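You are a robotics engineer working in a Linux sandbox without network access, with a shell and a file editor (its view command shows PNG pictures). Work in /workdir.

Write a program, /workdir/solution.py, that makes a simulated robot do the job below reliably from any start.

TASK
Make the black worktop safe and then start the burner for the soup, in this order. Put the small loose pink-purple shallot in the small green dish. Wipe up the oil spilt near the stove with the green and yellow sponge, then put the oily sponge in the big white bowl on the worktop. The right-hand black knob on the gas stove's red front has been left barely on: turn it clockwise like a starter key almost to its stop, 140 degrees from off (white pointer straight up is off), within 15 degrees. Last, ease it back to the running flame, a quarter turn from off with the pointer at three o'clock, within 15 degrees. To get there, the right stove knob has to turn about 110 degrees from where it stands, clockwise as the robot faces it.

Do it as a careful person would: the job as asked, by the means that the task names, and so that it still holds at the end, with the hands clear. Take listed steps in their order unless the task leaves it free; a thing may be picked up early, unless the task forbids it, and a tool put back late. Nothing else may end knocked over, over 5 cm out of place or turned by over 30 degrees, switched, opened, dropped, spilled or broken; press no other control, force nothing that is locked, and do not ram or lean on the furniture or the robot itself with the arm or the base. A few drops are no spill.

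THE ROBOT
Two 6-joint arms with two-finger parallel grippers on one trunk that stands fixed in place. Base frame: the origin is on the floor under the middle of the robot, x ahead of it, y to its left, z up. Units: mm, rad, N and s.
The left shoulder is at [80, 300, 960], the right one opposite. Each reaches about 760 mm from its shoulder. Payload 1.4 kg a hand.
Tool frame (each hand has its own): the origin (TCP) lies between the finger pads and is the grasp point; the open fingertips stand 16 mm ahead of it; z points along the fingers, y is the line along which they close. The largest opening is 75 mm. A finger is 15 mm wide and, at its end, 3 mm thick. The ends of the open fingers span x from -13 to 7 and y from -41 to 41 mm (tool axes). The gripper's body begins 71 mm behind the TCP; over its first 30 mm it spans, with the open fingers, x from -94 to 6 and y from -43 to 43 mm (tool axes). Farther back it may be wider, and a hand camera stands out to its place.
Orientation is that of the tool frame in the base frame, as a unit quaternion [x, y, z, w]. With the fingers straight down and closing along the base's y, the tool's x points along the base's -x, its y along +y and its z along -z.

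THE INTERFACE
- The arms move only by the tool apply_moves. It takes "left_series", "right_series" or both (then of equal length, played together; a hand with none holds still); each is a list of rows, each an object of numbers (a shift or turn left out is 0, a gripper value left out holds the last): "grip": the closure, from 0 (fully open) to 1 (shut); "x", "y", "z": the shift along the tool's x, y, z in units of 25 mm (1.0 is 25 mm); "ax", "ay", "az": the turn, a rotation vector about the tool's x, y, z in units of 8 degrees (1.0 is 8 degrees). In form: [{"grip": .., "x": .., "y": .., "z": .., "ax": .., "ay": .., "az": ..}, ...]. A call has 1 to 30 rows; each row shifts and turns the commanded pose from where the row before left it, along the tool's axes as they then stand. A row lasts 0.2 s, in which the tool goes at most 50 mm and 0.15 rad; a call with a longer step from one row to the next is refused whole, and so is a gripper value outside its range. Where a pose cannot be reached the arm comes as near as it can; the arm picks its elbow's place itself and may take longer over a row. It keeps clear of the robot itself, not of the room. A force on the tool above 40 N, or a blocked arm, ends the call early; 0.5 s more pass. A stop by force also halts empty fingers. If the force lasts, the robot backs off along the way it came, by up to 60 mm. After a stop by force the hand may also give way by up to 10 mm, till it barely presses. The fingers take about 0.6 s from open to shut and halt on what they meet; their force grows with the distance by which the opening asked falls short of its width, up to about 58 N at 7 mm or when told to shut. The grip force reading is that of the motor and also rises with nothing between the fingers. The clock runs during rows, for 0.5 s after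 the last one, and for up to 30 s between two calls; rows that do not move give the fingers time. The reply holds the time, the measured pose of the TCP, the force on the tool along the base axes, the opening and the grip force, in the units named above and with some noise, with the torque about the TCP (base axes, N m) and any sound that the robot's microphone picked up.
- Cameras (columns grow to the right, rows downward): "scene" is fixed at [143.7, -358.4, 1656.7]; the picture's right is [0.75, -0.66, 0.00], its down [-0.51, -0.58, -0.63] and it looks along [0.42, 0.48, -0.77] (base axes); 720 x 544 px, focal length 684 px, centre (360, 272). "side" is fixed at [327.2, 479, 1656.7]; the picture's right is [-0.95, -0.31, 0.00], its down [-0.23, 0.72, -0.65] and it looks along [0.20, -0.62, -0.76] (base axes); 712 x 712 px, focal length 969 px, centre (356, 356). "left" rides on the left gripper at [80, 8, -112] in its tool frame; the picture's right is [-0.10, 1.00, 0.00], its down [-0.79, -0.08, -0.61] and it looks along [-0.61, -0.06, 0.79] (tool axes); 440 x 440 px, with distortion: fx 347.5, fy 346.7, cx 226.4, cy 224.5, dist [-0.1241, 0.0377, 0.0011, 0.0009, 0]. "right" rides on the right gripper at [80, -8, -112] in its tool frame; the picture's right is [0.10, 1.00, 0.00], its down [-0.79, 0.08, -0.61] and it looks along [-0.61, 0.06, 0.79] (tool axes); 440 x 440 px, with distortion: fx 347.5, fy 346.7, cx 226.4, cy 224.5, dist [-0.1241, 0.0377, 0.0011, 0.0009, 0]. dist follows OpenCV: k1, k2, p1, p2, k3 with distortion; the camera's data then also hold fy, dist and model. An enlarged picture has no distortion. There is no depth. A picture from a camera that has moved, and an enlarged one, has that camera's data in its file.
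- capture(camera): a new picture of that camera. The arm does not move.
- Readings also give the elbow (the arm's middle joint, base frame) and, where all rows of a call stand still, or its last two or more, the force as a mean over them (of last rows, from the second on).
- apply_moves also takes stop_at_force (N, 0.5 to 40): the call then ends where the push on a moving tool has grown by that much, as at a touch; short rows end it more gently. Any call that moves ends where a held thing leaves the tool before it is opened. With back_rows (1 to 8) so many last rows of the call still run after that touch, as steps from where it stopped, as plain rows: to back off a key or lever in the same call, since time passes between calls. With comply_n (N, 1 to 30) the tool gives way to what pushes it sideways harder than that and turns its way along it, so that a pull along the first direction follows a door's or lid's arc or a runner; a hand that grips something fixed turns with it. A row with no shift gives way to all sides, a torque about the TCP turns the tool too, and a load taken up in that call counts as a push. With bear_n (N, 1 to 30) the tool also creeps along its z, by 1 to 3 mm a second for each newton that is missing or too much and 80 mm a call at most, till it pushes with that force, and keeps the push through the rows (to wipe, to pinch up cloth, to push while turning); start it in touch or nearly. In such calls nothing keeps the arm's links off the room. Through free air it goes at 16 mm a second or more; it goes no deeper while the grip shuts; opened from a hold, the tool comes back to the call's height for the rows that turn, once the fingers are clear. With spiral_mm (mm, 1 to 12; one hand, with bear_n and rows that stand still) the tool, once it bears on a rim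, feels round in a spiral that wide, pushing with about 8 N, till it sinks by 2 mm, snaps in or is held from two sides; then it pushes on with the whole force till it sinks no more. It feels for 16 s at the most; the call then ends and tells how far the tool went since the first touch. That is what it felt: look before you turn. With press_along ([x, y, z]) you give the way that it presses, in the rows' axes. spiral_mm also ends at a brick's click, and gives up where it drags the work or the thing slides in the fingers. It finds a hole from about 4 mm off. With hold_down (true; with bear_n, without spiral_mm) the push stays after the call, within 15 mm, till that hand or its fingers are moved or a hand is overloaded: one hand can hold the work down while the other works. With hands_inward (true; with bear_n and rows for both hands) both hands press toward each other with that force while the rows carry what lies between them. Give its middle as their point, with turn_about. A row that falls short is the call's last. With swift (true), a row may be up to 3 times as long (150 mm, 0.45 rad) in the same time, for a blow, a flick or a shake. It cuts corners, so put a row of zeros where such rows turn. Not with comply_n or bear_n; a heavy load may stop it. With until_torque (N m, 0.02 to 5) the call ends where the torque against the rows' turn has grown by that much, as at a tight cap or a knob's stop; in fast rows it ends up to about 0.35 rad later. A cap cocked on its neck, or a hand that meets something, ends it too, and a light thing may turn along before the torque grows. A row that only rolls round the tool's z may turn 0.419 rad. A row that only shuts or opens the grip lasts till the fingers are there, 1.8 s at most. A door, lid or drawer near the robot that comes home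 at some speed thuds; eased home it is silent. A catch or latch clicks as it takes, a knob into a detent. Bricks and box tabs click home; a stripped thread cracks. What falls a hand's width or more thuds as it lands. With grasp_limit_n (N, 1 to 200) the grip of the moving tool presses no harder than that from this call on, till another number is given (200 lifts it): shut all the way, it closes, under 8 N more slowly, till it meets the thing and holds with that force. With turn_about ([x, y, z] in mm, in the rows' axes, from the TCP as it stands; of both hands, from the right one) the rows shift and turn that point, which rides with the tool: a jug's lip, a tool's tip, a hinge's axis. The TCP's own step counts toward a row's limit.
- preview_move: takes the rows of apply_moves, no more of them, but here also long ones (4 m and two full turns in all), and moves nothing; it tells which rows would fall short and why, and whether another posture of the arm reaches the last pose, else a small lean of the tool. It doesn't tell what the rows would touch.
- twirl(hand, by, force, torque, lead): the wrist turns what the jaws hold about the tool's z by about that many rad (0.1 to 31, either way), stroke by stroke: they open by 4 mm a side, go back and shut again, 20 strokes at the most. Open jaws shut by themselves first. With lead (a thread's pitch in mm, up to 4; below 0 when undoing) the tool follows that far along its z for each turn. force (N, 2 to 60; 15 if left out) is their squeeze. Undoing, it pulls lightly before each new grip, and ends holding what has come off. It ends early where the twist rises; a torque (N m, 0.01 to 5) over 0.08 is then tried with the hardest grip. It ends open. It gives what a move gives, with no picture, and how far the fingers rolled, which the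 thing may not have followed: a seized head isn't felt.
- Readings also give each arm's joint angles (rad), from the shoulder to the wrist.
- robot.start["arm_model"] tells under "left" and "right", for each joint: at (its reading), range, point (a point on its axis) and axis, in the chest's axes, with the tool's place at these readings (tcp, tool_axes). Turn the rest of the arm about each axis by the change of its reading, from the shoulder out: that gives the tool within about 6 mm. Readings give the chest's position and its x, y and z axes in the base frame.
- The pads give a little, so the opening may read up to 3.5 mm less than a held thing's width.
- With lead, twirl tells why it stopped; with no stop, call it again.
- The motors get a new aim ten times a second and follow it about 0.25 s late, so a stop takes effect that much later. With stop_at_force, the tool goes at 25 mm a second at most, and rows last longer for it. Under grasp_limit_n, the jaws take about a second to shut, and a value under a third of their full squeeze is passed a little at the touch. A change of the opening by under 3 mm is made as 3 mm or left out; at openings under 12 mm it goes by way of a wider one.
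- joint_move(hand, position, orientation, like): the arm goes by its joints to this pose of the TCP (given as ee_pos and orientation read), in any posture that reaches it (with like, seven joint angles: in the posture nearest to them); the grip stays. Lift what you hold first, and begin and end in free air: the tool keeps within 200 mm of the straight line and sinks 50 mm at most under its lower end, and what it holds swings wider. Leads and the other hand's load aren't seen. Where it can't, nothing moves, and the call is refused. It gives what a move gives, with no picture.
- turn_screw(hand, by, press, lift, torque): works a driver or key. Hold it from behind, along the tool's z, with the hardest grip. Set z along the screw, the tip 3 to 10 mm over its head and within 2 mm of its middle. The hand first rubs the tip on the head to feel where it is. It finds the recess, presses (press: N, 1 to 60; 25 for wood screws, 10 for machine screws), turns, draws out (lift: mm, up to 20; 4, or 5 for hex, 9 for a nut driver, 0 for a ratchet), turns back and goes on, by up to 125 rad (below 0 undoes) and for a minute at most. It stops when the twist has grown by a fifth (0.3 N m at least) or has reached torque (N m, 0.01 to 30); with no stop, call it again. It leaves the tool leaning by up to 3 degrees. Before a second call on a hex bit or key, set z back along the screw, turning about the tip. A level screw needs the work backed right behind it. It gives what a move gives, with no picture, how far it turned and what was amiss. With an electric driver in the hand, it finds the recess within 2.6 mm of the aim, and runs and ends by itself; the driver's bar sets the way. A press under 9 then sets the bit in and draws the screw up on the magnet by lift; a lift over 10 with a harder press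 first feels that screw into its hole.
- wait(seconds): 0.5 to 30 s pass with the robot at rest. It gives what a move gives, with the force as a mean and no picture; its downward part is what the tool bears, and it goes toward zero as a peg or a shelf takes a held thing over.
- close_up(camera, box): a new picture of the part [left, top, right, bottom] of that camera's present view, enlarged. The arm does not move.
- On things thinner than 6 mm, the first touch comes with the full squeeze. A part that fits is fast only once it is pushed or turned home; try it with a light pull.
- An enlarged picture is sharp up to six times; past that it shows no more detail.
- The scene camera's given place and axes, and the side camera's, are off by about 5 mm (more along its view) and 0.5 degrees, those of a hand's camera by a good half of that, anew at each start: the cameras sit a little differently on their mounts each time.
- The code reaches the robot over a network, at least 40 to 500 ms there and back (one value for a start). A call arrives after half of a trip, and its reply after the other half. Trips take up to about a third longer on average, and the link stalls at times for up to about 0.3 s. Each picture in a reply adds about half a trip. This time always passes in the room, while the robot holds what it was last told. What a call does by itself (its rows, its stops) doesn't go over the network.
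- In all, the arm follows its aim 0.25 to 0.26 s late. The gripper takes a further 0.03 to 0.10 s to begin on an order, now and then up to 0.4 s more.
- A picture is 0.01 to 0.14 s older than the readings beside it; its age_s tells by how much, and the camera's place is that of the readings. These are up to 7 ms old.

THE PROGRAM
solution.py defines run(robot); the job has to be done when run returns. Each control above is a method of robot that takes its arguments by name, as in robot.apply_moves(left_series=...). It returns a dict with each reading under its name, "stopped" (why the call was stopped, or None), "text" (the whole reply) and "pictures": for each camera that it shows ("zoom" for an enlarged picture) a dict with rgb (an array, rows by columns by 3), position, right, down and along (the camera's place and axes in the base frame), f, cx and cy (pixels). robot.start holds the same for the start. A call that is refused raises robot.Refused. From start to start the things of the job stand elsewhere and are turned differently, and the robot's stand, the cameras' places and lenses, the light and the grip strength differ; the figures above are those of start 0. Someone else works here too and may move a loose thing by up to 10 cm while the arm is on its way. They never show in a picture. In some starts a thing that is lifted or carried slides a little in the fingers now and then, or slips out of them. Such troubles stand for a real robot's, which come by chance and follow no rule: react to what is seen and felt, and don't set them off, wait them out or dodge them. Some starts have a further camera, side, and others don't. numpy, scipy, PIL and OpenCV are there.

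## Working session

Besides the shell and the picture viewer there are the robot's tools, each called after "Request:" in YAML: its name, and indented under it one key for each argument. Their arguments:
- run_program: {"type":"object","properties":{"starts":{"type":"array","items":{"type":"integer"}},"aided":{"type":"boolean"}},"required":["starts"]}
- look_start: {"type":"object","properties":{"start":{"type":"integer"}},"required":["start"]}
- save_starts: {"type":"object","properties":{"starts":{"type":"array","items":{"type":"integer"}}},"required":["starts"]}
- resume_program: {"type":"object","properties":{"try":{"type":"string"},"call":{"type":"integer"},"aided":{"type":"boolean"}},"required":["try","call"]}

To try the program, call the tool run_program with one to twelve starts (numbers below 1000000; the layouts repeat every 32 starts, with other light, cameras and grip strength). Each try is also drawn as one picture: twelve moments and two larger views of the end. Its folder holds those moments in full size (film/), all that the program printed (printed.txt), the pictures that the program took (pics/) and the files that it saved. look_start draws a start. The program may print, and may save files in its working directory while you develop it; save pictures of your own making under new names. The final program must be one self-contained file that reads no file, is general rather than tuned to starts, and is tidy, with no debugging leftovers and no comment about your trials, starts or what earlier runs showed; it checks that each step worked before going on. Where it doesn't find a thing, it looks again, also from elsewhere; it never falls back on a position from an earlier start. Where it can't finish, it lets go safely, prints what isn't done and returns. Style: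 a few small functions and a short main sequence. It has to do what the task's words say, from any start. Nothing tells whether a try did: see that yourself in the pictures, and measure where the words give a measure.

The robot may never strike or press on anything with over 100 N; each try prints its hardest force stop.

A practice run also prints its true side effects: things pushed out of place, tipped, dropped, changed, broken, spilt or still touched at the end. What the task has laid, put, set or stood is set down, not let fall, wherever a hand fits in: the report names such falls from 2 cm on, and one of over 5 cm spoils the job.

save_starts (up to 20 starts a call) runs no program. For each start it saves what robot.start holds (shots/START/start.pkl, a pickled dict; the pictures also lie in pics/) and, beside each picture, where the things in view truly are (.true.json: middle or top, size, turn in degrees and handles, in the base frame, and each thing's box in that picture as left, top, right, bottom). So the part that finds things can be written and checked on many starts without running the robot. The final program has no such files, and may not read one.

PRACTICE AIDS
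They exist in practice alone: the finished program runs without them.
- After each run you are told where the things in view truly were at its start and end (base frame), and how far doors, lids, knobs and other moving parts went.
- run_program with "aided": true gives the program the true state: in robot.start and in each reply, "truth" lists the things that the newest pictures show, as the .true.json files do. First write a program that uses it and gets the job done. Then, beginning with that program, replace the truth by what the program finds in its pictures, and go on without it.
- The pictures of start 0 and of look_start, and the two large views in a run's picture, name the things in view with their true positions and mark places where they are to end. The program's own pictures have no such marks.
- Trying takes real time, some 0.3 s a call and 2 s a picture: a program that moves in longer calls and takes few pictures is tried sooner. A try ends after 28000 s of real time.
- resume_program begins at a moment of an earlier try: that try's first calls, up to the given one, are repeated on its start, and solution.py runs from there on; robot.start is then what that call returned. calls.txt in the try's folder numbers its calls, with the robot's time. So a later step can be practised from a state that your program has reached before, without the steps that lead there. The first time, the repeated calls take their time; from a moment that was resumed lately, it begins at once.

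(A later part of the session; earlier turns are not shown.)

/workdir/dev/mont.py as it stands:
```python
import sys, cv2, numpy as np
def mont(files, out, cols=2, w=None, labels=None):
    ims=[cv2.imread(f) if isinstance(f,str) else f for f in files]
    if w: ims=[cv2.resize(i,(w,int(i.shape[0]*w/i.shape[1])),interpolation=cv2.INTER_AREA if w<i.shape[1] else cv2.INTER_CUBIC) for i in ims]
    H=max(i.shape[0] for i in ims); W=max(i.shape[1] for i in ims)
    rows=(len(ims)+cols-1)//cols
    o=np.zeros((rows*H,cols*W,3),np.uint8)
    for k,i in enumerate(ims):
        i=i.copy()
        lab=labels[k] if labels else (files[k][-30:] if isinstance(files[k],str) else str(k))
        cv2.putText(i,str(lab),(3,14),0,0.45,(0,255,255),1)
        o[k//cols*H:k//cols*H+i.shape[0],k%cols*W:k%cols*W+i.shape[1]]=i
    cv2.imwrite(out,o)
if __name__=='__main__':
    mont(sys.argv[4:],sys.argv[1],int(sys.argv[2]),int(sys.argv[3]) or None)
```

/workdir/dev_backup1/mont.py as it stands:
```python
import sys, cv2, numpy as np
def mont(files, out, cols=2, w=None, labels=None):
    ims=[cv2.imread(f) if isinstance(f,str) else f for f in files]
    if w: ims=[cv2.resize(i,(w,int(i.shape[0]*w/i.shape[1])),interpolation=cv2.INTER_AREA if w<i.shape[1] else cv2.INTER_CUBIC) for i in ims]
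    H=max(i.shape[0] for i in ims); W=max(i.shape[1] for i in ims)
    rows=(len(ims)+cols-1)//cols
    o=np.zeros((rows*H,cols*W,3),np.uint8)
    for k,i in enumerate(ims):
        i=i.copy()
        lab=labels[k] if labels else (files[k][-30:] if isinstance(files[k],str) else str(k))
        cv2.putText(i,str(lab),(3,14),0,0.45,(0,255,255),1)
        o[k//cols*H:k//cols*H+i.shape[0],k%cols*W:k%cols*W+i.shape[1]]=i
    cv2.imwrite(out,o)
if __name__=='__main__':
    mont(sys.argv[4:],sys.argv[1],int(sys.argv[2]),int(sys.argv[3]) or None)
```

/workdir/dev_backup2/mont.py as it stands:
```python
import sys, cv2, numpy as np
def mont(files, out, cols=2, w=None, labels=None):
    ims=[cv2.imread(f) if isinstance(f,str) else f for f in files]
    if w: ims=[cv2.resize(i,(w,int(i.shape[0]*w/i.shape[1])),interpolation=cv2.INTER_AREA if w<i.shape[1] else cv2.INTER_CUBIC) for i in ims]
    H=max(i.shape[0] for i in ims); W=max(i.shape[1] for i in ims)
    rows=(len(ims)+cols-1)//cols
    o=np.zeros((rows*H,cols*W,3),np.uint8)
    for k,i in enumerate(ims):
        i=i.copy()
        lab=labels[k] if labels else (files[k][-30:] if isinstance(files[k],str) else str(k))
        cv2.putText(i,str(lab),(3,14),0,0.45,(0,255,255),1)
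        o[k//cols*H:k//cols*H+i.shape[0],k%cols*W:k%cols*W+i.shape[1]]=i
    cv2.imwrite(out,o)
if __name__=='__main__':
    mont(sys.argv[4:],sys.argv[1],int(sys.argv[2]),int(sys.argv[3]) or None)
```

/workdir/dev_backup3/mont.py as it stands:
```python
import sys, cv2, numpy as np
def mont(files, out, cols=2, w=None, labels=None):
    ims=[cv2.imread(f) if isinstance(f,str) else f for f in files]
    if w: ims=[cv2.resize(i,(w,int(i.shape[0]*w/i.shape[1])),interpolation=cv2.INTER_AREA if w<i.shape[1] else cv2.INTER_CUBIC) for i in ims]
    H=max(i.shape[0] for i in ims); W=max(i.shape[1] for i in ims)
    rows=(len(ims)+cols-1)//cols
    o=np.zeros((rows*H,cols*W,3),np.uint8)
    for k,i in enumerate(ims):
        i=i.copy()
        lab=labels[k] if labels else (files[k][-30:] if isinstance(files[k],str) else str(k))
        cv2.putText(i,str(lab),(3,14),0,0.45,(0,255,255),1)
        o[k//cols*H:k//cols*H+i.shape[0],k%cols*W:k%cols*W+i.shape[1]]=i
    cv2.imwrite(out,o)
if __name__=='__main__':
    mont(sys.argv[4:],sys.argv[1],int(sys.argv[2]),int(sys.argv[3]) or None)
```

Request:
run_program:
  starts: [101,102,103,107,111,112,114,117,118,120,124,127]

```text
start 101: the program ran to its end; ended at 232 s after 126 calls; force stops 0; side effects: none; picture: runs/014_start101/film.png
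truly, at the start (base frame, mm): shallot middle [550.0, -216.0, 833.0], turned -36.0 degrees; sauce dish middle [680.0, -250.0, 831.0], turned -90.0 degrees; sponge middle [536.0, -301.0, 836.0]; noodle bowl middle [720.0, -100.0, 862.0], turned -90.0 degrees; right stove knob middle [603.0, 140.0, 892.0], turned to 30.0 degrees (shut 0.0, open 150.0); pot holder cloth middle [545.0, 215.0, 821.0], its own corners [[501.0, 317.0, 821.0], [492.0, 117.0, 821.0], [591.0, 113.0, 822.0], [600.0, 312.0, 821.0]], 100% lying open; bag of garlic middle [553.0, -430.0, 860.0], turned -90.0 degrees; stove rag middle [546.0, 487.0, 821.0], its own corners [[479.0, 577.0, 821.0], [514.0, 381.0, 821.0], [612.0, 397.0, 822.0], [577.0, 594.0, 821.0]], 100% lying open; lotus seed jar middle [610.0, -512.0, 885.0], turned -71.0 degrees; hand cream tube middle [560.0, -580.0, 935.0], turned -80.0 degrees; rice sack middle [290.0, -460.0, 597.0], turned -90.0 degrees; tan hand towel middle [236.0, 593.0, 800.0], its own corners [[109.0, 619.0, 714.0], [306.0, 487.0, 713.0], [393.0, 623.0, 824.0], [194.0, 750.0, 823.0]], 64% lying open; candied fruit tin middle [730.0, -430.0, 895.0], turned -80.0 degrees; fermented tofu jar middle [637.0, -586.0, 870.0], turned -90.0 degrees; bag of bags middle [449.0, -491.0, 601.0], turned -90.0 degrees; left stove knob middle [603.0, 610.0, 892.0], turned to 0.0 degrees (shut 0.0, open 150.0)
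truly, at the end (base frame, mm): shallot middle [682.0, -241.0, 838.0], turned -13.0 degrees; sauce dish middle [680.0, -250.0, 831.0], turned -90.0 degrees; sponge middle [723.0, -101.0, 859.0]; noodle bowl middle [720.0, -100.0, 862.0], turned -90.0 degrees; right stove knob middle [603.0, 140.0, 892.0], turned to 91.1 degrees (shut 0.0, open 150.0); pot holder cloth middle [545.0, 215.0, 821.0], its own corners [[501.0, 317.0, 821.0], [492.0, 117.0, 821.0], [591.0, 113.0, 822.0], [600.0, 312.0, 821.0]], 100% lying open; bag of garlic middle [553.0, -430.0, 860.0], turned -90.0 degrees; stove rag middle [546.0, 487.0, 821.0], its own corners [[479.0, 577.0, 821.0], [514.0, 381.0, 821.0], [612.0, 397.0, 822.0], [577.0, 594.0, 821.0]], 100% lying open; lotus seed jar middle [610.0, -512.0, 885.0], turned -71.0 degrees; spatula middle [765.0, -240.0, 968.0], turned -90.0 degrees; hand cream tube middle [560.0, -580.0, 935.0], turned -80.0 degrees; spatula middle [775.0, -240.0, 975.0], turned -90.0 degrees; bag of rice crackers middle [731.0, -430.0, 1020.0], turned -80.0 degrees; spatula middle [785.0, -240.0, 982.0], turned -90.0 degrees; candied fruit tin middle [730.0, -430.0, 895.0], turned -80.0 degrees; small pot middle [795.0, 150.0, 1025.0], turned -80.0 degrees
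truly, parts that move: right stove knob turns from 0 (shut) to 150 (open) degrees: 30 at the start, 30 to 137.5 on the way, 91.1 at the end; left stove knob turns from 0 (shut) to 150 (open) degrees: 0 at the start, 0 to 0 on the way, 0 at the end

start 102: the program ran to its end; ended at 202 s after 122 calls; force stops 0; side effects: sponge was let fall 2 cm into its place; picture: runs/014_start102/film.png
truly, at the start (base frame, mm): shallot middle [601.0, -92.0, 833.0], turned 150.0 degrees; sauce dish middle [730.0, -200.0, 831.0], turned -90.0 degrees; sponge middle [585.0, -235.0, 836.0]; noodle bowl middle [770.0, -50.0, 862.0], turned -90.0 degrees; right stove knob middle [653.0, 190.0, 892.0], turned to 30.0 degrees (shut 0.0, open 150.0); pot holder cloth middle [595.0, 265.0, 821.0], its own corners [[551.0, 367.0, 821.0], [542.0, 167.0, 821.0], [641.0, 163.0, 822.0], [650.0, 362.0, 821.0]], 100% lying open; bag of garlic middle [603.0, -380.0, 860.0], turned -90.0 degrees; rice sack middle [340.0, -410.0, 597.0], turned -90.0 degrees; lotus seed jar middle [660.0, -462.0, 885.0], turned -71.0 degrees; stove rag middle [596.0, 537.0, 821.0], its own corners [[529.0, 627.0, 821.0], [564.0, 431.0, 821.0], [662.0, 447.0, 822.0], [627.0, 644.0, 821.0]], 100% lying open; hand cream tube middle [610.0, -530.0, 935.0], turned -80.0 degrees; bag of bags middle [499.0, -441.0, 601.0], turned -90.0 degrees; tan hand towel middle [286.0, 643.0, 800.0], its own corners [[159.0, 669.0, 714.0], [356.0, 537.0, 713.0], [443.0, 673.0, 824.0], [244.0, 800.0, 823.0]], 64% lying open; fermented tofu jar middle [687.0, -536.0, 870.0], turned -90.0 degrees; lime soda can middle [600.0, -630.0, 885.0], turned -75.0 degrees; candied fruit tin middle [780.0,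 -380.0, 895.0], turned -80.0 degrees
truly, at the end (base frame, mm): shallot middle [724.0, -203.0, 838.0], turned 98.0 degrees; sauce dish middle [730.0, -200.0, 831.0], turned -90.0 degrees; sponge middle [767.0, -51.0, 859.0]; noodle bowl middle [769.0, -48.0, 862.0], turned -87.0 degrees; right stove knob middle [653.0, 190.0, 892.0], turned to 94.5 degrees (shut 0.0, open 150.0); pot holder cloth middle [595.0, 265.0, 821.0], its own corners [[551.0, 367.0, 821.0], [542.0, 167.0, 821.0], [641.0, 163.0, 822.0], [650.0, 362.0, 821.0]], 100% lying open; bag of garlic middle [603.0, -380.0, 860.0], turned -90.0 degrees; lotus seed jar middle [660.0, -462.0, 885.0], turned -71.0 degrees; hand cream tube middle [610.0, -530.0, 935.0], turned -80.0 degrees; stove rag middle [596.0, 537.0, 821.0], its own corners [[529.0, 627.0, 821.0], [564.0, 431.0, 821.0], [662.0, 447.0, 822.0], [627.0, 644.0, 821.0]], 100% lying open; bag of rice crackers middle [781.0, -380.0, 1020.0], turned -80.0 degrees; rice sack middle [340.0, -410.0, 597.0], turned -90.0 degrees; candied fruit tin middle [780.0, -380.0, 895.0], turned -80.0 degrees; spatula middle [815.0, -190.0, 968.0], turned -90.0 degrees; fermented tofu jar middle [687.0, -536.0, 870.0], turned -90.0 degrees; spatula middle [825.0, -190.0, 975.0], turned -90.0 degrees
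truly, parts that move: right stove knob turns from 0 (shut) to 150 (open) degrees: 30 at the start, 29.9 to 133.7 on the way, 94.5 at the end

start 103: the program ran to its end; ended at 273 s after 135 calls; force stops 0; side effects: none; picture: runs/014_start103/film.png
truly, at the start (base frame, mm): shallot middle [584.0, -29.0, 833.0], turned 106.0 degrees; sauce dish middle [680.0, -150.0, 831.0], turned -90.0 degrees; sponge middle [561.0, -176.0, 836.0]; noodle bowl middle [720.0, 0.0, 862.0], turned -90.0 degrees; right stove knob middle [603.0, 240.0, 892.0], turned to 30.0 degrees (shut 0.0, open 150.0); bag of garlic middle [553.0, -330.0, 860.0], turned -90.0 degrees; pot holder cloth middle [545.0, 315.0, 821.0], its own corners [[501.0, 417.0, 821.0], [492.0, 217.0, 821.0], [591.0, 213.0, 822.0], [600.0, 412.0, 821.0]], 100% lying open; lotus seed jar middle [610.0, -412.0, 885.0], turned -71.0 degrees; hand cream tube middle [560.0, -480.0, 935.0], turned -80.0 degrees; rice sack middle [290.0, -360.0, 597.0], turned -90.0 degrees; fermented tofu jar middle [637.0, -486.0, 870.0], turned -90.0 degrees; lime soda can middle [550.0, -580.0, 885.0], turned -75.0 degrees; stove rag middle [546.0, 587.0, 821.0], its own corners [[479.0, 677.0, 821.0], [514.0, 481.0, 821.0], [612.0, 497.0, 822.0], [577.0, 694.0, 821.0]], 100% lying open; candied fruit tin middle [730.0, -330.0, 895.0], turned -80.0 degrees; bag of bags middle [449.0, -391.0, 601.0], turned -90.0 degrees; bag of rice crackers middle [731.0, -330.0, 1020.0], turned -80.0 degrees
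truly, at the end (base frame, mm): shallot middle [673.0, -147.0, 838.0], turned 52.0 degrees; sauce dish middle [680.0, -150.0, 831.0], turned -90.0 degrees; sponge middle [717.0, -5.0, 861.0]; noodle bowl middle [719.0, -3.0, 862.0], turned -95.0 degrees; right stove knob middle [603.0, 240.0, 892.0], turned to 93.1 degrees (shut 0.0, open 150.0); bag of garlic middle [553.0, -330.0, 860.0], turned -90.0 degrees; pot holder cloth middle [545.0, 315.0, 821.0], its own corners [[501.0, 417.0, 821.0], [492.0, 217.0, 821.0], [591.0, 213.0, 822.0], [600.0, 412.0, 821.0]], 100% lying open; hand cream tube middle [560.0, -480.0, 935.0], turned -80.0 degrees; lotus seed jar middle [610.0, -412.0, 885.0], turned -71.0 degrees; bag of rice crackers middle [731.0, -330.0, 1020.0], turned -80.0 degrees; candied fruit tin middle [730.0, -330.0, 895.0], turned -80.0 degrees; fermented tofu jar middle [637.0, -486.0, 870.0], turned -90.0 degrees; lime soda can middle [550.0, -580.0, 885.0], turned -75.0 degrees; spatula middle [765.0, -140.0, 968.0], turned -90.0 degrees; spatula middle [775.0, -140.0, 975.0], turned -90.0 degrees; small pot middle [795.0, 250.0, 1025.0], turned -80.0 degrees
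truly, parts that move: right stove knob turns from 0 (shut) to 150 (open) degrees: 30 at the start, 29.9 to 138.2 on the way, 93.1 at the end

start 107: the program ran to its end; ended at 257 s after 138 calls; force stops 0; side effects: sponge was let fall 2 cm into its place; picture: runs/014_start107/film.png
truly, at the start (base frame, mm): shallot middle [554.0, -59.0, 833.0], turned -117.0 degrees; sauce dish middle [680.0, -150.0, 831.0], turned -90.0 degrees; sponge middle [524.0, -181.0, 836.0]; noodle bowl middle [720.0, 0.0, 862.0], turned -90.0 degrees; right stove knob middle [603.0, 240.0, 892.0], turned to 30.0 degrees (shut 0.0, open 150.0); pot holder cloth middle [545.0, 315.0, 821.0], its own corners [[501.0, 417.0, 821.0], [492.0, 217.0, 821.0], [591.0, 213.0, 822.0], [600.0, 412.0, 821.0]], 100% lying open; bag of garlic middle [553.0, -330.0, 860.0], turned -90.0 degrees; lotus seed jar middle [610.0, -412.0, 885.0], turned -71.0 degrees; hand cream tube middle [560.0, -480.0, 935.0], turned -80.0 degrees; rice sack middle [290.0, -360.0, 597.0], turned -90.0 degrees; fermented tofu jar middle [637.0, -486.0, 870.0], turned -90.0 degrees; lime soda can middle [550.0, -580.0, 885.0], turned -75.0 degrees; stove rag middle [546.0, 587.0, 821.0], its own corners [[479.0, 677.0, 821.0], [514.0, 481.0, 821.0], [612.0, 497.0, 822.0], [577.0, 694.0, 821.0]], 100% lying open; bag of bags middle [449.0, -391.0, 601.0], turned -90.0 degrees; candied fruit tin middle [730.0, -330.0, 895.0], turned -80.0 degrees; bag of rice crackers middle [731.0, -330.0, 1020.0], turned -80.0 degrees
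truly, at the end (base frame, mm): shallot middle [691.0, -148.0, 838.0], turned -104.0 degrees; sauce dish middle [680.0, -150.0, 831.0], turned -90.0 degrees; sponge middle [718.0, 1.0, 860.0]; noodle bowl middle [720.0, 0.0, 862.0], turned -90.0 degrees; right stove knob middle [603.0, 240.0, 892.0], turned to 92.5 degrees (shut 0.0, open 150.0); bag of garlic middle [553.0, -330.0, 860.0], turned -90.0 degrees; pot holder cloth middle [545.0, 315.0, 821.0], its own corners [[501.0, 417.0, 821.0], [492.0, 217.0, 821.0], [591.0, 213.0, 822.0], [600.0, 412.0, 821.0]], 100% lying open; lotus seed jar middle [610.0, -412.0, 885.0], turned -71.0 degrees; hand cream tube middle [560.0, -480.0, 935.0], turned -80.0 degrees; bag of rice crackers middle [731.0, -330.0, 1020.0], turned -80.0 degrees; candied fruit tin middle [730.0, -330.0, 895.0], turned -80.0 degrees; fermented tofu jar middle [637.0, -486.0, 870.0], turned -90.0 degrees; lime soda can middle [550.0, -580.0, 885.0], turned -75.0 degrees; spatula middle [765.0, -140.0, 968.0], turned -90.0 degrees; spatula middle [775.0, -140.0, 975.0], turned -90.0 degrees; spatula middle [785.0, -140.0, 982.0], turned -90.0 degrees
truly, parts that move: right stove knob turns from 0 (shut) to 150 (open) degrees: 30 at the start, 30 to 139.4 on the way, 92.5 at the end

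start 111: the program ran to its end; ended at 280 s after 159 calls; force stops 0; side effects: sponge was let fall 2 cm into its place; picture: runs/014_start111/film.png
truly, at the start (base frame, mm): shallot middle [526.0, -116.0, 833.0], turned 176.0 degrees; sauce dish middle [680.0, -200.0, 831.0], turned -90.0 degrees; sponge middle [538.0, -205.0, 836.0]; noodle bowl middle [746.0, -26.0, 862.0], turned 173.0 degrees; right stove knob middle [603.0, 190.0, 892.0], turned to 30.0 degrees (shut 0.0, open 150.0); pot holder cloth middle [545.0, 265.0, 821.0], its own corners [[501.0, 367.0, 821.0], [492.0, 167.0, 821.0], [591.0, 163.0, 822.0], [600.0, 362.0, 821.0]], 100% lying open; bag of garlic middle [553.0, -380.0, 860.0], turned -90.0 degrees; lotus seed jar middle [610.0, -462.0, 885.0], turned -71.0 degrees; hand cream tube middle [560.0, -530.0, 935.0], turned -80.0 degrees; stove rag middle [546.0, 537.0, 821.0], its own corners [[479.0, 627.0, 821.0], [514.0, 431.0, 821.0], [612.0, 447.0, 822.0], [577.0, 644.0, 821.0]], 100% lying open; rice sack middle [290.0, -410.0, 597.0], turned -90.0 degrees; fermented tofu jar middle [637.0, -536.0, 870.0], turned -90.0 degrees; candied fruit tin middle [730.0, -380.0, 895.0], turned -80.0 degrees; bag of bags middle [449.0, -441.0, 601.0], turned -90.0 degrees; lime soda can middle [550.0, -630.0, 885.0], turned -75.0 degrees; bag of rice crackers middle [731.0, -380.0, 1020.0], turned -80.0 degrees
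truly, at the end (base frame, mm): shallot middle [681.0, -209.0, 838.0], turned -172.0 degrees; sauce dish middle [680.0, -200.0, 831.0], turned -90.0 degrees; sponge middle [743.0, -32.0, 861.0]; noodle bowl middle [742.0, -29.0, 862.0], turned 170.0 degrees; right stove knob middle [603.0, 190.0, 892.0], turned to 94.5 degrees (shut 0.0, open 150.0); pot holder cloth middle [545.0, 265.0, 821.0], its own corners [[501.0, 367.0, 821.0], [492.0, 167.0, 821.0], [591.0, 163.0, 822.0], [600.0, 362.0, 821.0]], 100% lying open; bag of garlic middle [553.0, -380.0, 860.0], turned -90.0 degrees; lotus seed jar middle [610.0, -462.0, 885.0], turned -71.0 degrees; hand cream tube middle [560.0, -530.0, 935.0], turned -80.0 degrees; bag of rice crackers middle [731.0, -380.0, 1020.0], turned -80.0 degrees; stove rag middle [546.0, 537.0, 821.0], its own corners [[479.0, 627.0, 821.0], [514.0, 431.0, 821.0], [612.0, 447.0, 822.0], [577.0, 644.0, 821.0]], 100% lying open; candied fruit tin middle [730.0, -380.0, 895.0], turned -80.0 degrees; spatula middle [765.0, -190.0, 968.0], turned -90.0 degrees; spatula middle [775.0, -190.0, 975.0], turned -90.0 degrees; spatula middle [785.0, -190.0, 982.0], turned -90.0 degrees; fermented tofu jar middle [637.0, -536.0, 870.0], turned -90.0 degrees
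truly, parts that move: right stove knob turns from 0 (shut) to 150 (open) degrees: 30 at the start, 30 to 140.1 on the way, 94.5 at the end
Trying again, as the bowl is nowhere to be seen.

start 112: the program ran to its end; ended at 211 s after 132 calls; force stops 0; side effects: none; picture: runs/014_start112/film.png
truly, at the start (base frame, mm): shallot middle [544.0, -40.0, 833.0], turned 4.0 degrees; sauce dish middle [680.0, -150.0, 831.0], turned -90.0 degrees; sponge middle [544.0, -210.0, 836.0]; noodle bowl middle [740.0, 23.0, 862.0], turned -6.0 degrees; right stove knob middle [603.0, 240.0, 892.0], turned to 30.0 degrees (shut 0.0, open 150.0); bag of garlic middle [553.0, -330.0, 860.0], turned -90.0 degrees; pot holder cloth middle [545.0, 315.0, 821.0], its own corners [[501.0, 417.0, 821.0], [492.0, 217.0, 821.0], [591.0, 213.0, 822.0], [600.0, 412.0, 821.0]], 100% lying open; lotus seed jar middle [610.0, -412.0, 885.0], turned -71.0 degrees; hand cream tube middle [560.0, -480.0, 935.0], turned -80.0 degrees; rice sack middle [290.0, -360.0, 597.0], turned -90.0 degrees; fermented tofu jar middle [637.0, -486.0, 870.0], turned -90.0 degrees; stove rag middle [546.0, 587.0, 821.0], its own corners [[479.0, 677.0, 821.0], [514.0, 481.0, 821.0], [612.0, 497.0, 822.0], [577.0, 694.0, 821.0]], 100% lying open; bag of bags middle [449.0, -391.0, 601.0], turned -90.0 degrees; candied fruit tin middle [730.0, -330.0, 895.0], turned -80.0 degrees; bag of rice crackers middle [731.0, -330.0, 1020.0], turned -80.0 degrees; oyster sauce bottle middle [771.0, -458.0, 910.0], turned -83.0 degrees
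truly, at the end (base frame, mm): shallot middle [692.0, -149.0, 838.0], turned -24.0 degrees; sauce dish middle [680.0, -150.0, 831.0], turned -90.0 degrees; sponge middle [731.0, 34.0, 865.0]; noodle bowl middle [739.0, 23.0, 862.0], turned -5.0 degrees; right stove knob middle [603.0, 240.0, 892.0], turned to 94.7 degrees (shut 0.0, open 150.0); bag of garlic middle [553.0, -330.0, 860.0], turned -90.0 degrees; pot holder cloth middle [545.0, 315.0, 821.0], its own corners [[501.0, 417.0, 821.0], [492.0, 217.0, 821.0], [591.0, 213.0, 822.0], [600.0, 412.0, 821.0]], 100% lying open; lotus seed jar middle [610.0, -412.0, 885.0], turned -71.0 degrees; hand cream tube middle [560.0, -480.0, 935.0], turned -80.0 degrees; bag of rice crackers middle [731.0, -330.0, 1020.0], turned -80.0 degrees; candied fruit tin middle [730.0, -330.0, 895.0], turned -80.0 degrees; fermented tofu jar middle [637.0, -486.0, 870.0], turned -90.0 degrees; spatula middle [765.0, -140.0, 968.0], turned -90.0 degrees; spatula middle [775.0, -140.0, 975.0], turned -90.0 degrees; small pot middle [795.0, 250.0, 1025.0], turned -80.0 degrees; rice sack middle [290.0, -360.0, 597.0], turned -90.0 degrees
truly, parts that move: right stove knob turns from 0 (shut) to 150 (open) degrees: 30 at the start, 30 to 138.9 on the way, 94.7 at the end

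start 114: the program ran to its end; ended at 229 s after 130 calls; force stops 0; side effects: none; picture: runs/014_start114/film.png
truly, at the start (base frame, mm): shallot middle [556.0, -88.0, 833.0], turned 121.0 degrees; sauce dish middle [680.0, -200.0, 831.0], turned -90.0 degrees; sponge middle [562.0, -229.0, 836.0]; noodle bowl middle [720.0, -50.0, 862.0], turned -90.0 degrees; right stove knob middle [603.0, 190.0, 892.0], turned to 30.0 degrees (shut 0.0, open 150.0); pot holder cloth middle [545.0, 265.0, 821.0], its own corners [[501.0, 367.0, 821.0], [492.0, 167.0, 821.0], [591.0, 163.0, 822.0], [600.0, 362.0, 821.0]], 100% lying open; bag of garlic middle [553.0, -380.0, 860.0], turned -90.0 degrees; lotus seed jar middle [610.0, -462.0, 885.0], turned -71.0 degrees; stove rag middle [546.0, 537.0, 821.0], its own corners [[479.0, 627.0, 821.0], [514.0, 431.0, 821.0], [612.0, 447.0, 822.0], [577.0, 644.0, 821.0]], 100% lying open; hand cream tube middle [560.0, -530.0, 935.0], turned -80.0 degrees; rice sack middle [290.0, -410.0, 597.0], turned -90.0 degrees; fermented tofu jar middle [637.0, -536.0, 870.0], turned -90.0 degrees; candied fruit tin middle [730.0, -380.0, 895.0], turned -80.0 degrees; bag of bags middle [449.0, -441.0, 601.0], turned -90.0 degrees; bag of rice crackers middle [731.0, -380.0, 1020.0], turned -80.0 degrees; tan hand towel middle [236.0, 643.0, 800.0], its own corners [[109.0, 669.0, 714.0], [306.0, 537.0, 713.0], [393.0, 673.0, 824.0], [194.0, 800.0, 823.0]], 64% lying open
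truly, at the end (base frame, mm): shallot middle [673.0, -203.0, 838.0], turned 108.0 degrees; sauce dish middle [680.0, -200.0, 831.0], turned -90.0 degrees; sponge middle [713.0, -54.0, 860.0]; noodle bowl middle [716.0, -50.0, 862.0], turned -84.0 degrees; right stove knob middle [603.0, 190.0, 892.0], turned to 95.4 degrees (shut 0.0, open 150.0); pot holder cloth middle [545.0, 265.0, 821.0], its own corners [[501.0, 367.0, 821.0], [492.0, 167.0, 821.0], [591.0, 163.0, 822.0], [600.0, 362.0, 821.0]], 100% lying open; bag of garlic middle [553.0, -380.0, 860.0], turned -90.0 degrees; lotus seed jar middle [610.0, -462.0, 885.0], turned -71.0 degrees; hand cream tube middle [560.0, -530.0, 935.0], turned -80.0 degrees; bag of rice crackers middle [731.0, -380.0, 1020.0], turned -80.0 degrees; stove rag middle [546.0, 537.0, 821.0], its own corners [[479.0, 627.0, 821.0], [514.0, 431.0, 821.0], [612.0, 447.0, 822.0], [577.0, 644.0, 821.0]], 100% lying open; spatula middle [765.0, -190.0, 968.0], turned -90.0 degrees; candied fruit tin middle [730.0, -380.0, 895.0], turned -80.0 degrees; spatula middle [775.0, -190.0, 975.0], turned -90.0 degrees; spatula middle [785.0, -190.0, 982.0], turned -90.0 degrees; fermented tofu jar middle [637.0, -536.0, 870.0], turned -90.0 degrees
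truly, parts that move: right stove knob turns from 0 (shut) to 150 (open) degrees: 30 at the start, 29.9 to 136.8 on the way, 95.4 at the end

start 117: the program ran to its end; ended at 249 s after 134 calls; force stops 0; side effects: none; picture: runs/014_start117/film.png
truly, at the start (base frame, mm): shallot middle [589.0, -77.0, 833.0], turned 80.0 degrees; sauce dish middle [680.0, -200.0, 831.0], turned -90.0 degrees; sponge middle [529.0, -173.0, 836.0]; noodle bowl middle [720.0, -50.0, 862.0], turned -90.0 degrees; right stove knob middle [603.0, 190.0, 892.0], turned to 30.0 degrees (shut 0.0, open 150.0); pot holder cloth middle [545.0, 265.0, 821.0], its own corners [[501.0, 367.0, 821.0], [492.0, 167.0, 821.0], [591.0, 163.0, 822.0], [600.0, 362.0, 821.0]], 100% lying open; bag of garlic middle [553.0, -380.0, 860.0], turned -90.0 degrees; lotus seed jar middle [610.0, -462.0, 885.0], turned -71.0 degrees; hand cream tube middle [560.0, -530.0, 935.0], turned -80.0 degrees; stove rag middle [546.0, 537.0, 821.0], its own corners [[479.0, 627.0, 821.0], [514.0, 431.0, 821.0], [612.0, 447.0, 822.0], [577.0, 644.0, 821.0]], 100% lying open; rice sack middle [290.0, -410.0, 597.0], turned -90.0 degrees; fermented tofu jar middle [637.0, -536.0, 870.0], turned -90.0 degrees; candied fruit tin middle [730.0, -380.0, 895.0], turned -80.0 degrees; bag of bags middle [449.0, -441.0, 601.0], turned -90.0 degrees; lime soda can middle [550.0, -630.0, 885.0], turned -75.0 degrees; bag of rice crackers middle [731.0, -380.0, 1020.0], turned -80.0 degrees
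truly, at the end (base frame, mm): shallot middle [681.0, -199.0, 839.0], turned 83.0 degrees; sauce dish middle [680.0, -200.0, 831.0], turned -90.0 degrees; sponge middle [720.0, -50.0, 860.0]; noodle bowl middle [716.0, -50.0, 862.0], turned -84.0 degrees; right stove knob middle [603.0, 190.0, 892.0], turned to 95.7 degrees (shut 0.0, open 150.0); pot holder cloth middle [545.0, 265.0, 821.0], its own corners [[501.0, 367.0, 821.0], [492.0, 167.0, 821.0], [591.0, 163.0, 822.0], [600.0, 362.0, 821.0]], 100% lying open; bag of garlic middle [553.0, -380.0, 860.0], turned -90.0 degrees; lotus seed jar middle [610.0, -462.0, 885.0], turned -71.0 degrees; hand cream tube middle [560.0, -530.0, 935.0], turned -80.0 degrees; bag of rice crackers middle [731.0, -380.0, 1020.0], turned -80.0 degrees; stove rag middle [546.0, 537.0, 821.0], its own corners [[479.0, 627.0, 821.0], [514.0, 431.0, 821.0], [612.0, 447.0, 822.0], [577.0, 644.0, 821.0]], 100% lying open; candied fruit tin middle [730.0, -380.0, 895.0], turned -80.0 degrees; spatula middle [765.0, -190.0, 968.0], turned -90.0 degrees; spatula middle [775.0, -190.0, 975.0], turned -90.0 degrees; fermented tofu jar middle [637.0, -536.0, 870.0], turned -90.0 degrees; spatula middle [785.0, -190.0, 982.0], turned -90.0 degrees
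truly, parts that move: right stove knob turns from 0 (shut) to 150 (open) degrees: 30 at the start, 30 to 136.9 on the way, 95.7 at the end

start 118: the program ran to its end; ended at 396 s after 265 calls; force stops 0; side effects: bench sponge was laid on the spill, not wiped over it; picture: runs/014_start118/film.png
truly, at the start (base frame, mm): shallot middle [534.0, -147.0, 833.0], turned 119.0 degrees; sauce dish middle [680.0, -250.0, 831.0], turned -90.0 degrees; sponge middle [541.0, -259.0, 836.0]; noodle bowl middle [713.0, -74.0, 862.0], turned 179.0 degrees; right stove knob middle [603.0, 140.0, 892.0], turned to 30.0 degrees (shut 0.0, open 150.0); pot holder cloth middle [545.0, 215.0, 821.0], its own corners [[501.0, 317.0, 821.0], [492.0, 117.0, 821.0], [591.0, 113.0, 822.0], [600.0, 312.0, 821.0]], 100% lying open; bag of garlic middle [553.0, -430.0, 860.0], turned -90.0 degrees; stove rag middle [546.0, 487.0, 821.0], its own corners [[479.0, 577.0, 821.0], [514.0, 381.0, 821.0], [612.0, 397.0, 822.0], [577.0, 594.0, 821.0]], 100% lying open; lotus seed jar middle [610.0, -512.0, 885.0], turned -71.0 degrees; hand cream tube middle [560.0, -580.0, 935.0], turned -80.0 degrees; rice sack middle [290.0, -460.0, 597.0], turned -90.0 degrees; tan hand towel middle [236.0, 593.0, 800.0], its own corners [[109.0, 619.0, 714.0], [306.0, 487.0, 713.0], [393.0, 623.0, 824.0], [194.0, 750.0, 823.0]], 64% lying open; candied fruit tin middle [730.0, -430.0, 895.0], turned -80.0 degrees; left stove knob middle [603.0, 610.0, 892.0], turned to 0.0 degrees (shut 0.0, open 150.0); bag of bags middle [449.0, -491.0, 601.0], turned -90.0 degrees; fermented tofu jar middle [637.0, -586.0, 870.0], turned -90.0 degrees
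truly, at the end (base frame, mm): shallot middle [527.0, -150.0, 832.0], turned 125.0 degrees; sauce dish middle [680.0, -250.0, 831.0], turned -90.0 degrees; sponge middle [541.0, -259.0, 836.0]; noodle bowl middle [713.0, -74.0, 862.0], turned 179.0 degrees; right stove knob middle [603.0, 140.0, 892.0], turned to 30.0 degrees (shut 0.0, open 150.0); pot holder cloth middle [545.0, 215.0, 821.0], its own corners [[501.0, 317.0, 821.0], [492.0, 117.0, 821.0], [591.0, 113.0, 822.0], [600.0, 312.0, 821.0]], 100% lying open; bag of garlic middle [553.0, -430.0, 860.0], turned -90.0 degrees; stove rag middle [546.0, 487.0, 821.0], its own corners [[479.0, 577.0, 821.0], [514.0, 381.0, 821.0], [612.0, 397.0, 822.0], [577.0, 594.0, 821.0]], 100% lying open; lotus seed jar middle [610.0, -512.0, 885.0], turned -71.0 degrees; spatula middle [765.0, -240.0, 968.0], turned -90.0 degrees; spatula middle [775.0, -240.0, 975.0], turned -90.0 degrees; hand cream tube middle [560.0, -580.0, 935.0], turned -80.0 degrees; bag of rice crackers middle [731.0, -430.0, 1020.0], turned -80.0 degrees; spatula middle [785.0, -240.0, 982.0], turned -90.0 degrees; candied fruit tin middle [730.0, -430.0, 895.0], turned -80.0 degrees; utensil pot middle [800.0, -240.0, 905.0], turned -90.0 degrees
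truly, parts that move: right stove knob turns from 0 (shut) to 150 (open) degrees: 30 at the start, 30 to 30 on the way, 30 at the end; left stove knob turns from 0 (shut) to 150 (open) degrees: 0 at the start, 0 to 0 on the way, 0 at the end
Trying again, as the dish is nowhere to be seen.
Trying again, as the dish is nowhere to be seen.
Trying again, as the dish is nowhere to be seen.
Trying again, as the dish is nowhere to be seen.
Trying again, as the dish is nowhere to be seen.
Stopped, as the dish is nowhere to be seen.  Not done: put shallot in dish, wipe up oil, put sponge in bowl, start burner.

start 120: the program ran to its end; ended at 229 s after 132 calls; force stops 0; side effects: none; picture: runs/014_start120/film.png
truly, at the start (base frame, mm): shallot middle [503.0, -119.0, 833.0], turned -152.0 degrees; sauce dish middle [680.0, -200.0, 831.0], turned -90.0 degrees; sponge middle [534.0, -227.0, 836.0]; noodle bowl middle [720.0, -50.0, 862.0], turned -90.0 degrees; right stove knob middle [603.0, 190.0, 892.0], turned to 30.0 degrees (shut 0.0, open 150.0); pot holder cloth middle [545.0, 265.0, 821.0], its own corners [[501.0, 367.0, 821.0], [492.0, 167.0, 821.0], [591.0, 163.0, 822.0], [600.0, 362.0, 821.0]], 100% lying open; bag of garlic middle [553.0, -380.0, 860.0], turned -90.0 degrees; lotus seed jar middle [610.0, -462.0, 885.0], turned -71.0 degrees; hand cream tube middle [560.0, -530.0, 935.0], turned -80.0 degrees; stove rag middle [546.0, 537.0, 821.0], its own corners [[479.0, 627.0, 821.0], [514.0, 431.0, 821.0], [612.0, 447.0, 822.0], [577.0, 644.0, 821.0]], 100% lying open; rice sack middle [290.0, -410.0, 597.0], turned -90.0 degrees; candied fruit tin middle [730.0, -380.0, 895.0], turned -80.0 degrees; bag of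 bags middle [449.0, -441.0, 601.0], turned -90.0 degrees; bag of rice crackers middle [731.0, -380.0, 1020.0], turned -80.0 degrees; tan hand towel middle [236.0, 643.0, 800.0], its own corners [[109.0, 669.0, 714.0], [306.0, 537.0, 713.0], [393.0, 673.0, 824.0], [194.0, 800.0, 823.0]], 64% lying open; spatula middle [765.0, -190.0, 968.0], turned -90.0 degrees
truly, at the end (base frame, mm): shallot middle [682.0, -210.0, 838.0], turned 160.0 degrees; sauce dish middle [680.0, -200.0, 831.0], turned -90.0 degrees; sponge middle [711.0, -52.0, 860.0]; noodle bowl middle [714.0, -49.0, 862.0], turned -82.0 degrees; right stove knob middle [603.0, 190.0, 892.0], turned to 94.3 degrees (shut 0.0, open 150.0); pot holder cloth middle [545.0, 265.0, 821.0], its own corners [[501.0, 367.0, 821.0], [492.0, 167.0, 821.0], [591.0, 163.0, 822.0], [600.0, 362.0, 821.0]], 100% lying open; bag of garlic middle [553.0, -380.0, 860.0], turned -90.0 degrees; lotus seed jar middle [610.0, -462.0, 885.0], turned -71.0 degrees; hand cream tube middle [560.0, -530.0, 935.0], turned -80.0 degrees; bag of rice crackers middle [731.0, -380.0, 1020.0], turned -80.0 degrees; stove rag middle [546.0, 537.0, 821.0], its own corners [[479.0, 627.0, 821.0], [514.0, 431.0, 821.0], [612.0, 447.0, 822.0], [577.0, 644.0, 821.0]], 100% lying open; candied fruit tin middle [730.0, -380.0, 895.0], turned -80.0 degrees; spatula middle [765.0, -190.0, 968.0], turned -90.0 degrees; spatula middle [775.0, -190.0, 975.0], turned -90.0 degrees; spatula middle [785.0, -190.0, 982.0], turned -90.0 degrees; small pot middle [795.0, 200.0, 1025.0], turned -80.0 degrees
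truly, parts that move: right stove knob turns from 0 (shut) to 150 (open) degrees: 30 at the start, 30 to 136.2 on the way, 94.3 at the end

start 124: the program ran to its end; ended at 256 s after 131 calls; force stops 0; side effects: none; picture: runs/014_start124/film.png
truly, at the start (base frame, mm): shallot middle [568.0, -90.0, 833.0], turned 24.0 degrees; sauce dish middle [680.0, -200.0, 831.0], turned -90.0 degrees; sponge middle [561.0, -218.0, 836.0]; noodle bowl middle [720.0, -50.0, 862.0], turned -90.0 degrees; right stove knob middle [603.0, 190.0, 892.0], turned to 30.0 degrees (shut 0.0, open 150.0); pot holder cloth middle [545.0, 265.0, 821.0], its own corners [[501.0, 367.0, 821.0], [492.0, 167.0, 821.0], [591.0, 163.0, 822.0], [600.0, 362.0, 821.0]], 100% lying open; bag of garlic middle [553.0, -380.0, 860.0], turned -90.0 degrees; lotus seed jar middle [610.0, -462.0, 885.0], turned -71.0 degrees; hand cream tube middle [560.0, -530.0, 935.0], turned -80.0 degrees; stove rag middle [546.0, 537.0, 821.0], its own corners [[479.0, 627.0, 821.0], [514.0, 431.0, 821.0], [612.0, 447.0, 822.0], [577.0, 644.0, 821.0]], 100% lying open; rice sack middle [290.0, -410.0, 597.0], turned -90.0 degrees; fermented tofu jar middle [637.0, -536.0, 870.0], turned -90.0 degrees; candied fruit tin middle [730.0, -380.0, 895.0], turned -80.0 degrees; bag of bags middle [449.0, -441.0, 601.0], turned -90.0 degrees; lime soda can middle [550.0, -630.0, 885.0], turned -75.0 degrees; bag of rice crackers middle [731.0, -380.0, 1020.0], turned -80.0 degrees
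truly, at the end (base frame, mm): shallot middle [672.0, -197.0, 838.0], turned 41.0 degrees; sauce dish middle [680.0, -200.0, 831.0], turned -90.0 degrees; sponge middle [722.0, -49.0, 859.0]; noodle bowl middle [718.0, -50.0, 862.0], turned -88.0 degrees; right stove knob middle [603.0, 190.0, 892.0], turned to 94.4 degrees (shut 0.0, open 150.0); pot holder cloth middle [545.0, 265.0, 821.0], its own corners [[501.0, 367.0, 821.0], [492.0, 167.0, 821.0], [591.0, 163.0, 822.0], [600.0, 362.0, 821.0]], 100% lying open; bag of garlic middle [553.0, -380.0, 860.0], turned -90.0 degrees; lotus seed jar middle [610.0, -462.0, 885.0], turned -71.0 degrees; hand cream tube middle [560.0, -530.0, 935.0], turned -80.0 degrees; bag of rice crackers middle [731.0, -380.0, 1020.0], turned -80.0 degrees; stove rag middle [546.0, 537.0, 821.0], its own corners [[479.0, 627.0, 821.0], [514.0, 431.0, 821.0], [612.0, 447.0, 822.0], [577.0, 644.0, 821.0]], 100% lying open; candied fruit tin middle [730.0, -380.0, 895.0], turned -80.0 degrees; spatula middle [765.0, -190.0, 968.0], turned -90.0 degrees; spatula middle [775.0, -190.0, 975.0], turned -90.0 degrees; fermented tofu jar middle [637.0, -536.0, 870.0], turned -90.0 degrees; spatula middle [785.0, -190.0, 982.0], turned -90.0 degrees
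truly, parts that move: right stove knob turns from 0 (shut) to 150 (open) degrees: 30 at the start, 30 to 138.4 on the way, 94.4 at the end

start 127: the program ran to its end; ended at 254 s after 144 calls; force stops 0; side effects: none; picture: runs/014_start127/film.png
truly, at the start (base frame, mm): shallot middle [560.0, -104.0, 833.0], turned 107.0 degrees; sauce dish middle [680.0, -200.0, 831.0], turned -90.0 degrees; sponge middle [551.0, -207.0, 836.0]; noodle bowl middle [720.0, -50.0, 862.0], turned -90.0 degrees; right stove knob middle [603.0, 190.0, 892.0], turned to 30.0 degrees (shut 0.0, open 150.0); pot holder cloth middle [545.0, 265.0, 821.0], its own corners [[501.0, 367.0, 821.0], [492.0, 167.0, 821.0], [591.0, 163.0, 822.0], [600.0, 362.0, 821.0]], 100% lying open; bag of garlic middle [553.0, -380.0, 860.0], turned -90.0 degrees; lotus seed jar middle [610.0, -462.0, 885.0], turned -71.0 degrees; hand cream tube middle [560.0, -530.0, 935.0], turned -80.0 degrees; stove rag middle [546.0, 537.0, 821.0], its own corners [[479.0, 627.0, 821.0], [514.0, 431.0, 821.0], [612.0, 447.0, 822.0], [577.0, 644.0, 821.0]], 100% lying open; rice sack middle [290.0, -410.0, 597.0], turned -90.0 degrees; fermented tofu jar middle [637.0, -536.0, 870.0], turned -90.0 degrees; candied fruit tin middle [730.0, -380.0, 895.0], turned -80.0 degrees; bag of bags middle [449.0, -441.0, 601.0], turned -90.0 degrees; lime soda can middle [550.0, -630.0, 885.0], turned -75.0 degrees; bag of rice crackers middle [731.0, -380.0, 1020.0], turned -80.0 degrees
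truly, at the end (base frame, mm): shallot middle [681.0, -202.0, 839.0], turned 93.0 degrees; sauce dish middle [680.0, -200.0, 831.0], turned -90.0 degrees; sponge middle [719.0, -50.0, 860.0]; noodle bowl middle [715.0, -51.0, 862.0], turned -82.0 degrees; right stove knob middle [603.0, 190.0, 892.0], turned to 93.7 degrees (shut 0.0, open 150.0); pot holder cloth middle [545.0, 265.0, 821.0], its own corners [[501.0, 367.0, 821.0], [492.0, 167.0, 821.0], [591.0, 163.0, 822.0], [600.0, 362.0, 821.0]], 100% lying open; bag of garlic middle [553.0, -380.0, 860.0], turned -90.0 degrees; lotus seed jar middle [610.0, -462.0, 885.0], turned -71.0 degrees; hand cream tube middle [560.0, -530.0, 935.0], turned -80.0 degrees; stove rag middle [546.0, 537.0, 821.0], its own corners [[479.0, 627.0, 821.0], [514.0, 431.0, 821.0], [612.0, 447.0, 822.0], [577.0, 644.0, 821.0]], 100% lying open; bag of rice crackers middle [731.0, -380.0, 1020.0], turned -80.0 degrees; candied fruit tin middle [730.0, -380.0, 895.0], turned -80.0 degrees; spatula middle [765.0, -190.0, 968.0], turned -90.0 degrees; spatula middle [775.0, -190.0, 975.0], turned -90.0 degrees; fermented tofu jar middle [637.0, -536.0, 870.0], turned -90.0 degrees; spatula middle [785.0, -190.0, 982.0], turned -90.0 degrees
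truly, parts that move: right stove knob turns from 0 (shut) to 150 (open) degrees: 30 at the start, 30 to 138.2 on the way, 93.7 at the end
```

```bash
cd /workdir; grep -v '^  #' runs/014_start118/log.txt | grep -v '> look_at' | head -30 | cut -c1-150; echo; sed -n '/> put_sponge_in_bowl/,/> let_go/p' runs/014_start111/log.txt | grep -v '^  #' | grep -v '> look_at' | head -24| cut -c1-120
```

```text
> put_shallot_in_dish
    view 0 r [0. 0. 0. 0. 0. 0.] 
    view 1 r [0. 0. 0. 0. 0. 0.] 
> lies_in shallot dish
> find dish
    view 2 r [ 2.3 -5.   0.1 -0.4 -0.2  3.9] bow*[707 -70]
    view 3 r [ 2.1 -5.2 -1.9 -0.2 -0.6  4.5] bow*[713 -76]
    view 4 r [ 2.1 -4.5 -1.9 -0.2 -0.6  7.6] spo*[ 543 -257   32] bow[713 -75] gar*[ 549 -422]
    view 5 r [ 2.3 -4.3 -1.6 -0.4  0.6  6.7] spo[ 543 -257   32] bow*[714 -77] gar[ 549 -422]
    view 6 r [ 2.9 -4.6 -1.9 -0.9  0.5  9.7] spo[ 544 -258   32] bow*[715 -79] gar[ 549 -423]
    view 7 r [ 2.8 -4.4 -2.6 -1.6  0.   9.3] spo[ 545 -258   31] bow*[718 -80] gar[ 548 -423]
    view 8 r [ 2.8 -4.3 -2.5 -1.4  0.   8.2] spo[ 545 -258   31] bow[718 -80] gar[ 548 -423]
    view 9 r [ 1.2 -3.6 -3.8 -0.7 -0.6  9.2] spo*[ 545 -260   30] dis*[ 682 -256] bow*[719 -81] gar[ 548 -425]
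< lies_in False
> close_in shallot
> find shallot
    view 10 r [ 1.8 -4.  -3.6  0.   0.3  9.7] spo*[ 545 -260   31] dis*[ 682 -255] sha*[ 540 -148] bow*[718 -80] gar[ 548 -426]
    best [ 536.8 -149.3  840.4] head 18 tilt 30 reach 58 gap 29 True
    view 11 r [ 2.2 -4.  -4.2  0.2  2.9  8.3] spo[ 545 -262   30] dis*[ 682 -258] sha*[ 541 -149] bow*[718 -83] gar[ 547 -427]
    view 12 r [ 2.2 -4.  -4.2  0.1  3.6  8.4] spo[ 545 -262   30] dis[ 683 -258] sha*[ 541 -150] bow[718 -83] gar[ 547 -428]
    view 13 r [ 2.2 -3.9 -4.2  0.3  3.4  8.9] spo[ 545 -262   30] dis[ 682 -258] sha*[ 541 -150] bow[718 -83] gar[ 547 -428]
> take shallot 15
> close_in dish
    best [ 677.7 -262.3  854.8] head 34 tilt 55 reach 35 gap 18 True
    view 14 r [ 2.1 -3.7 -4.   0.2  2.6  6.8] spo[ 545 -262   30] dis[ 682 -258] bow[718 -83] gar[ 547 -428]
> find dish [ 683.  -258.8  820. ]
    view 15 r [ 2.  -3.6 -3.9  0.2  2.1  5.4] spo[ 545 -262   30] bow[718 -83] gar[ 547 -428]
    view 16 r [ 2.8 -4.4 -4.  -0.6 -0.1  6.9] spo[ 545 -261   30] bow*[719 -82] gar[ 548 -427]
    view 17 r [ 1.9 -4.3 -3.3 -0.2  1.5  9.6] spo*[ 545 -262   31] dis*[ 683 -256] bow*[718 -82] gar[ 549 -427]
    best [ 678.  -260.4  854.8] head 34 tilt 55 reach 35 gap 18 True

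> put_sponge_in_bowl
> find bowl
    view 20 l [0. 0. 0. 0. 0. 0.] bow[743 -19] gar[ 552 -374]
    view 21 l [0. 0. 0. 0. 0. 0.] bow[743 -19] gar[ 552 -374]
    view 22 l [0. 0. 0. 0. 0. 0.] bow[743 -19] gar[ 552 -374]
    view 23 l [0. 0. 0. 0. 0. 0.] bow[743 -19] gar[ 552 -374]
    view 24 l [0. 0. 0. 0. 0. 0.] bow[743 -19] gar[ 552 -374]
    view 25 l [0. 0. 0. 0. 0. 0.] bow[743 -19] gar[ 552 -374]
    view 26 l [0. 0. 0. 0. 0. 0.] bow[743 -19] gar[ 552 -374]
    view 27 l [0. 0. 0. 0. 0. 0.] bow[743 -19] gar[ 552 -374]
    view 28 l [0. 0. 0. 0. 0. 0.] bow[743 -19] gar[ 552 -374]
    view 29 l [0. 0. 0. 0. 0. 0.] bow[743 -19] gar[ 552 -374]
    view 30 l [0. 0. 0. 0. 0. 0.] bow[743 -19] gar[ 552 -374]
    view 31 l [-5.7 -2.5 -1.8  0.4 -2.5  1.7] bow[743 -18] gar*[ 552 -373]
    view 32 l [-5.6 -2.5 -1.8  0.4 -2.3  1.6] bow[743 -18] gar[ 552 -373]
    view 33 l [-5.5 -2.4 -1.8  0.3 -2.1  1.5] bow[743 -18] gar[ 552 -373]
!! Trying again, as the bowl is nowhere to be seen.
> recover
> leave_knob
> put_sponge_in_bowl
> find bowl
    view 34 l [ -5.7  -5.3  -0.6 -11.1   7.3   4.2] bow*[751 -26] gar[ 557 -378]
> close_in bowl
    best [728.7 -35.3 897.1] head 22 tilt 65 reach 18 gap 4 False
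```

```bash
cd /workdir; rm -f dev/m1.png; a=runs/014_start118; b=runs/014_start111; python3 dev/mont.py dev/m1.png 4 330 $a/v000.jpg $a/v002.jpg $a/v014.jpg $a/v015.jpg $b/v020.jpg $b/v021.jpg $b/v023.jpg $b/v034.jpg
```

```text
(no output)
```

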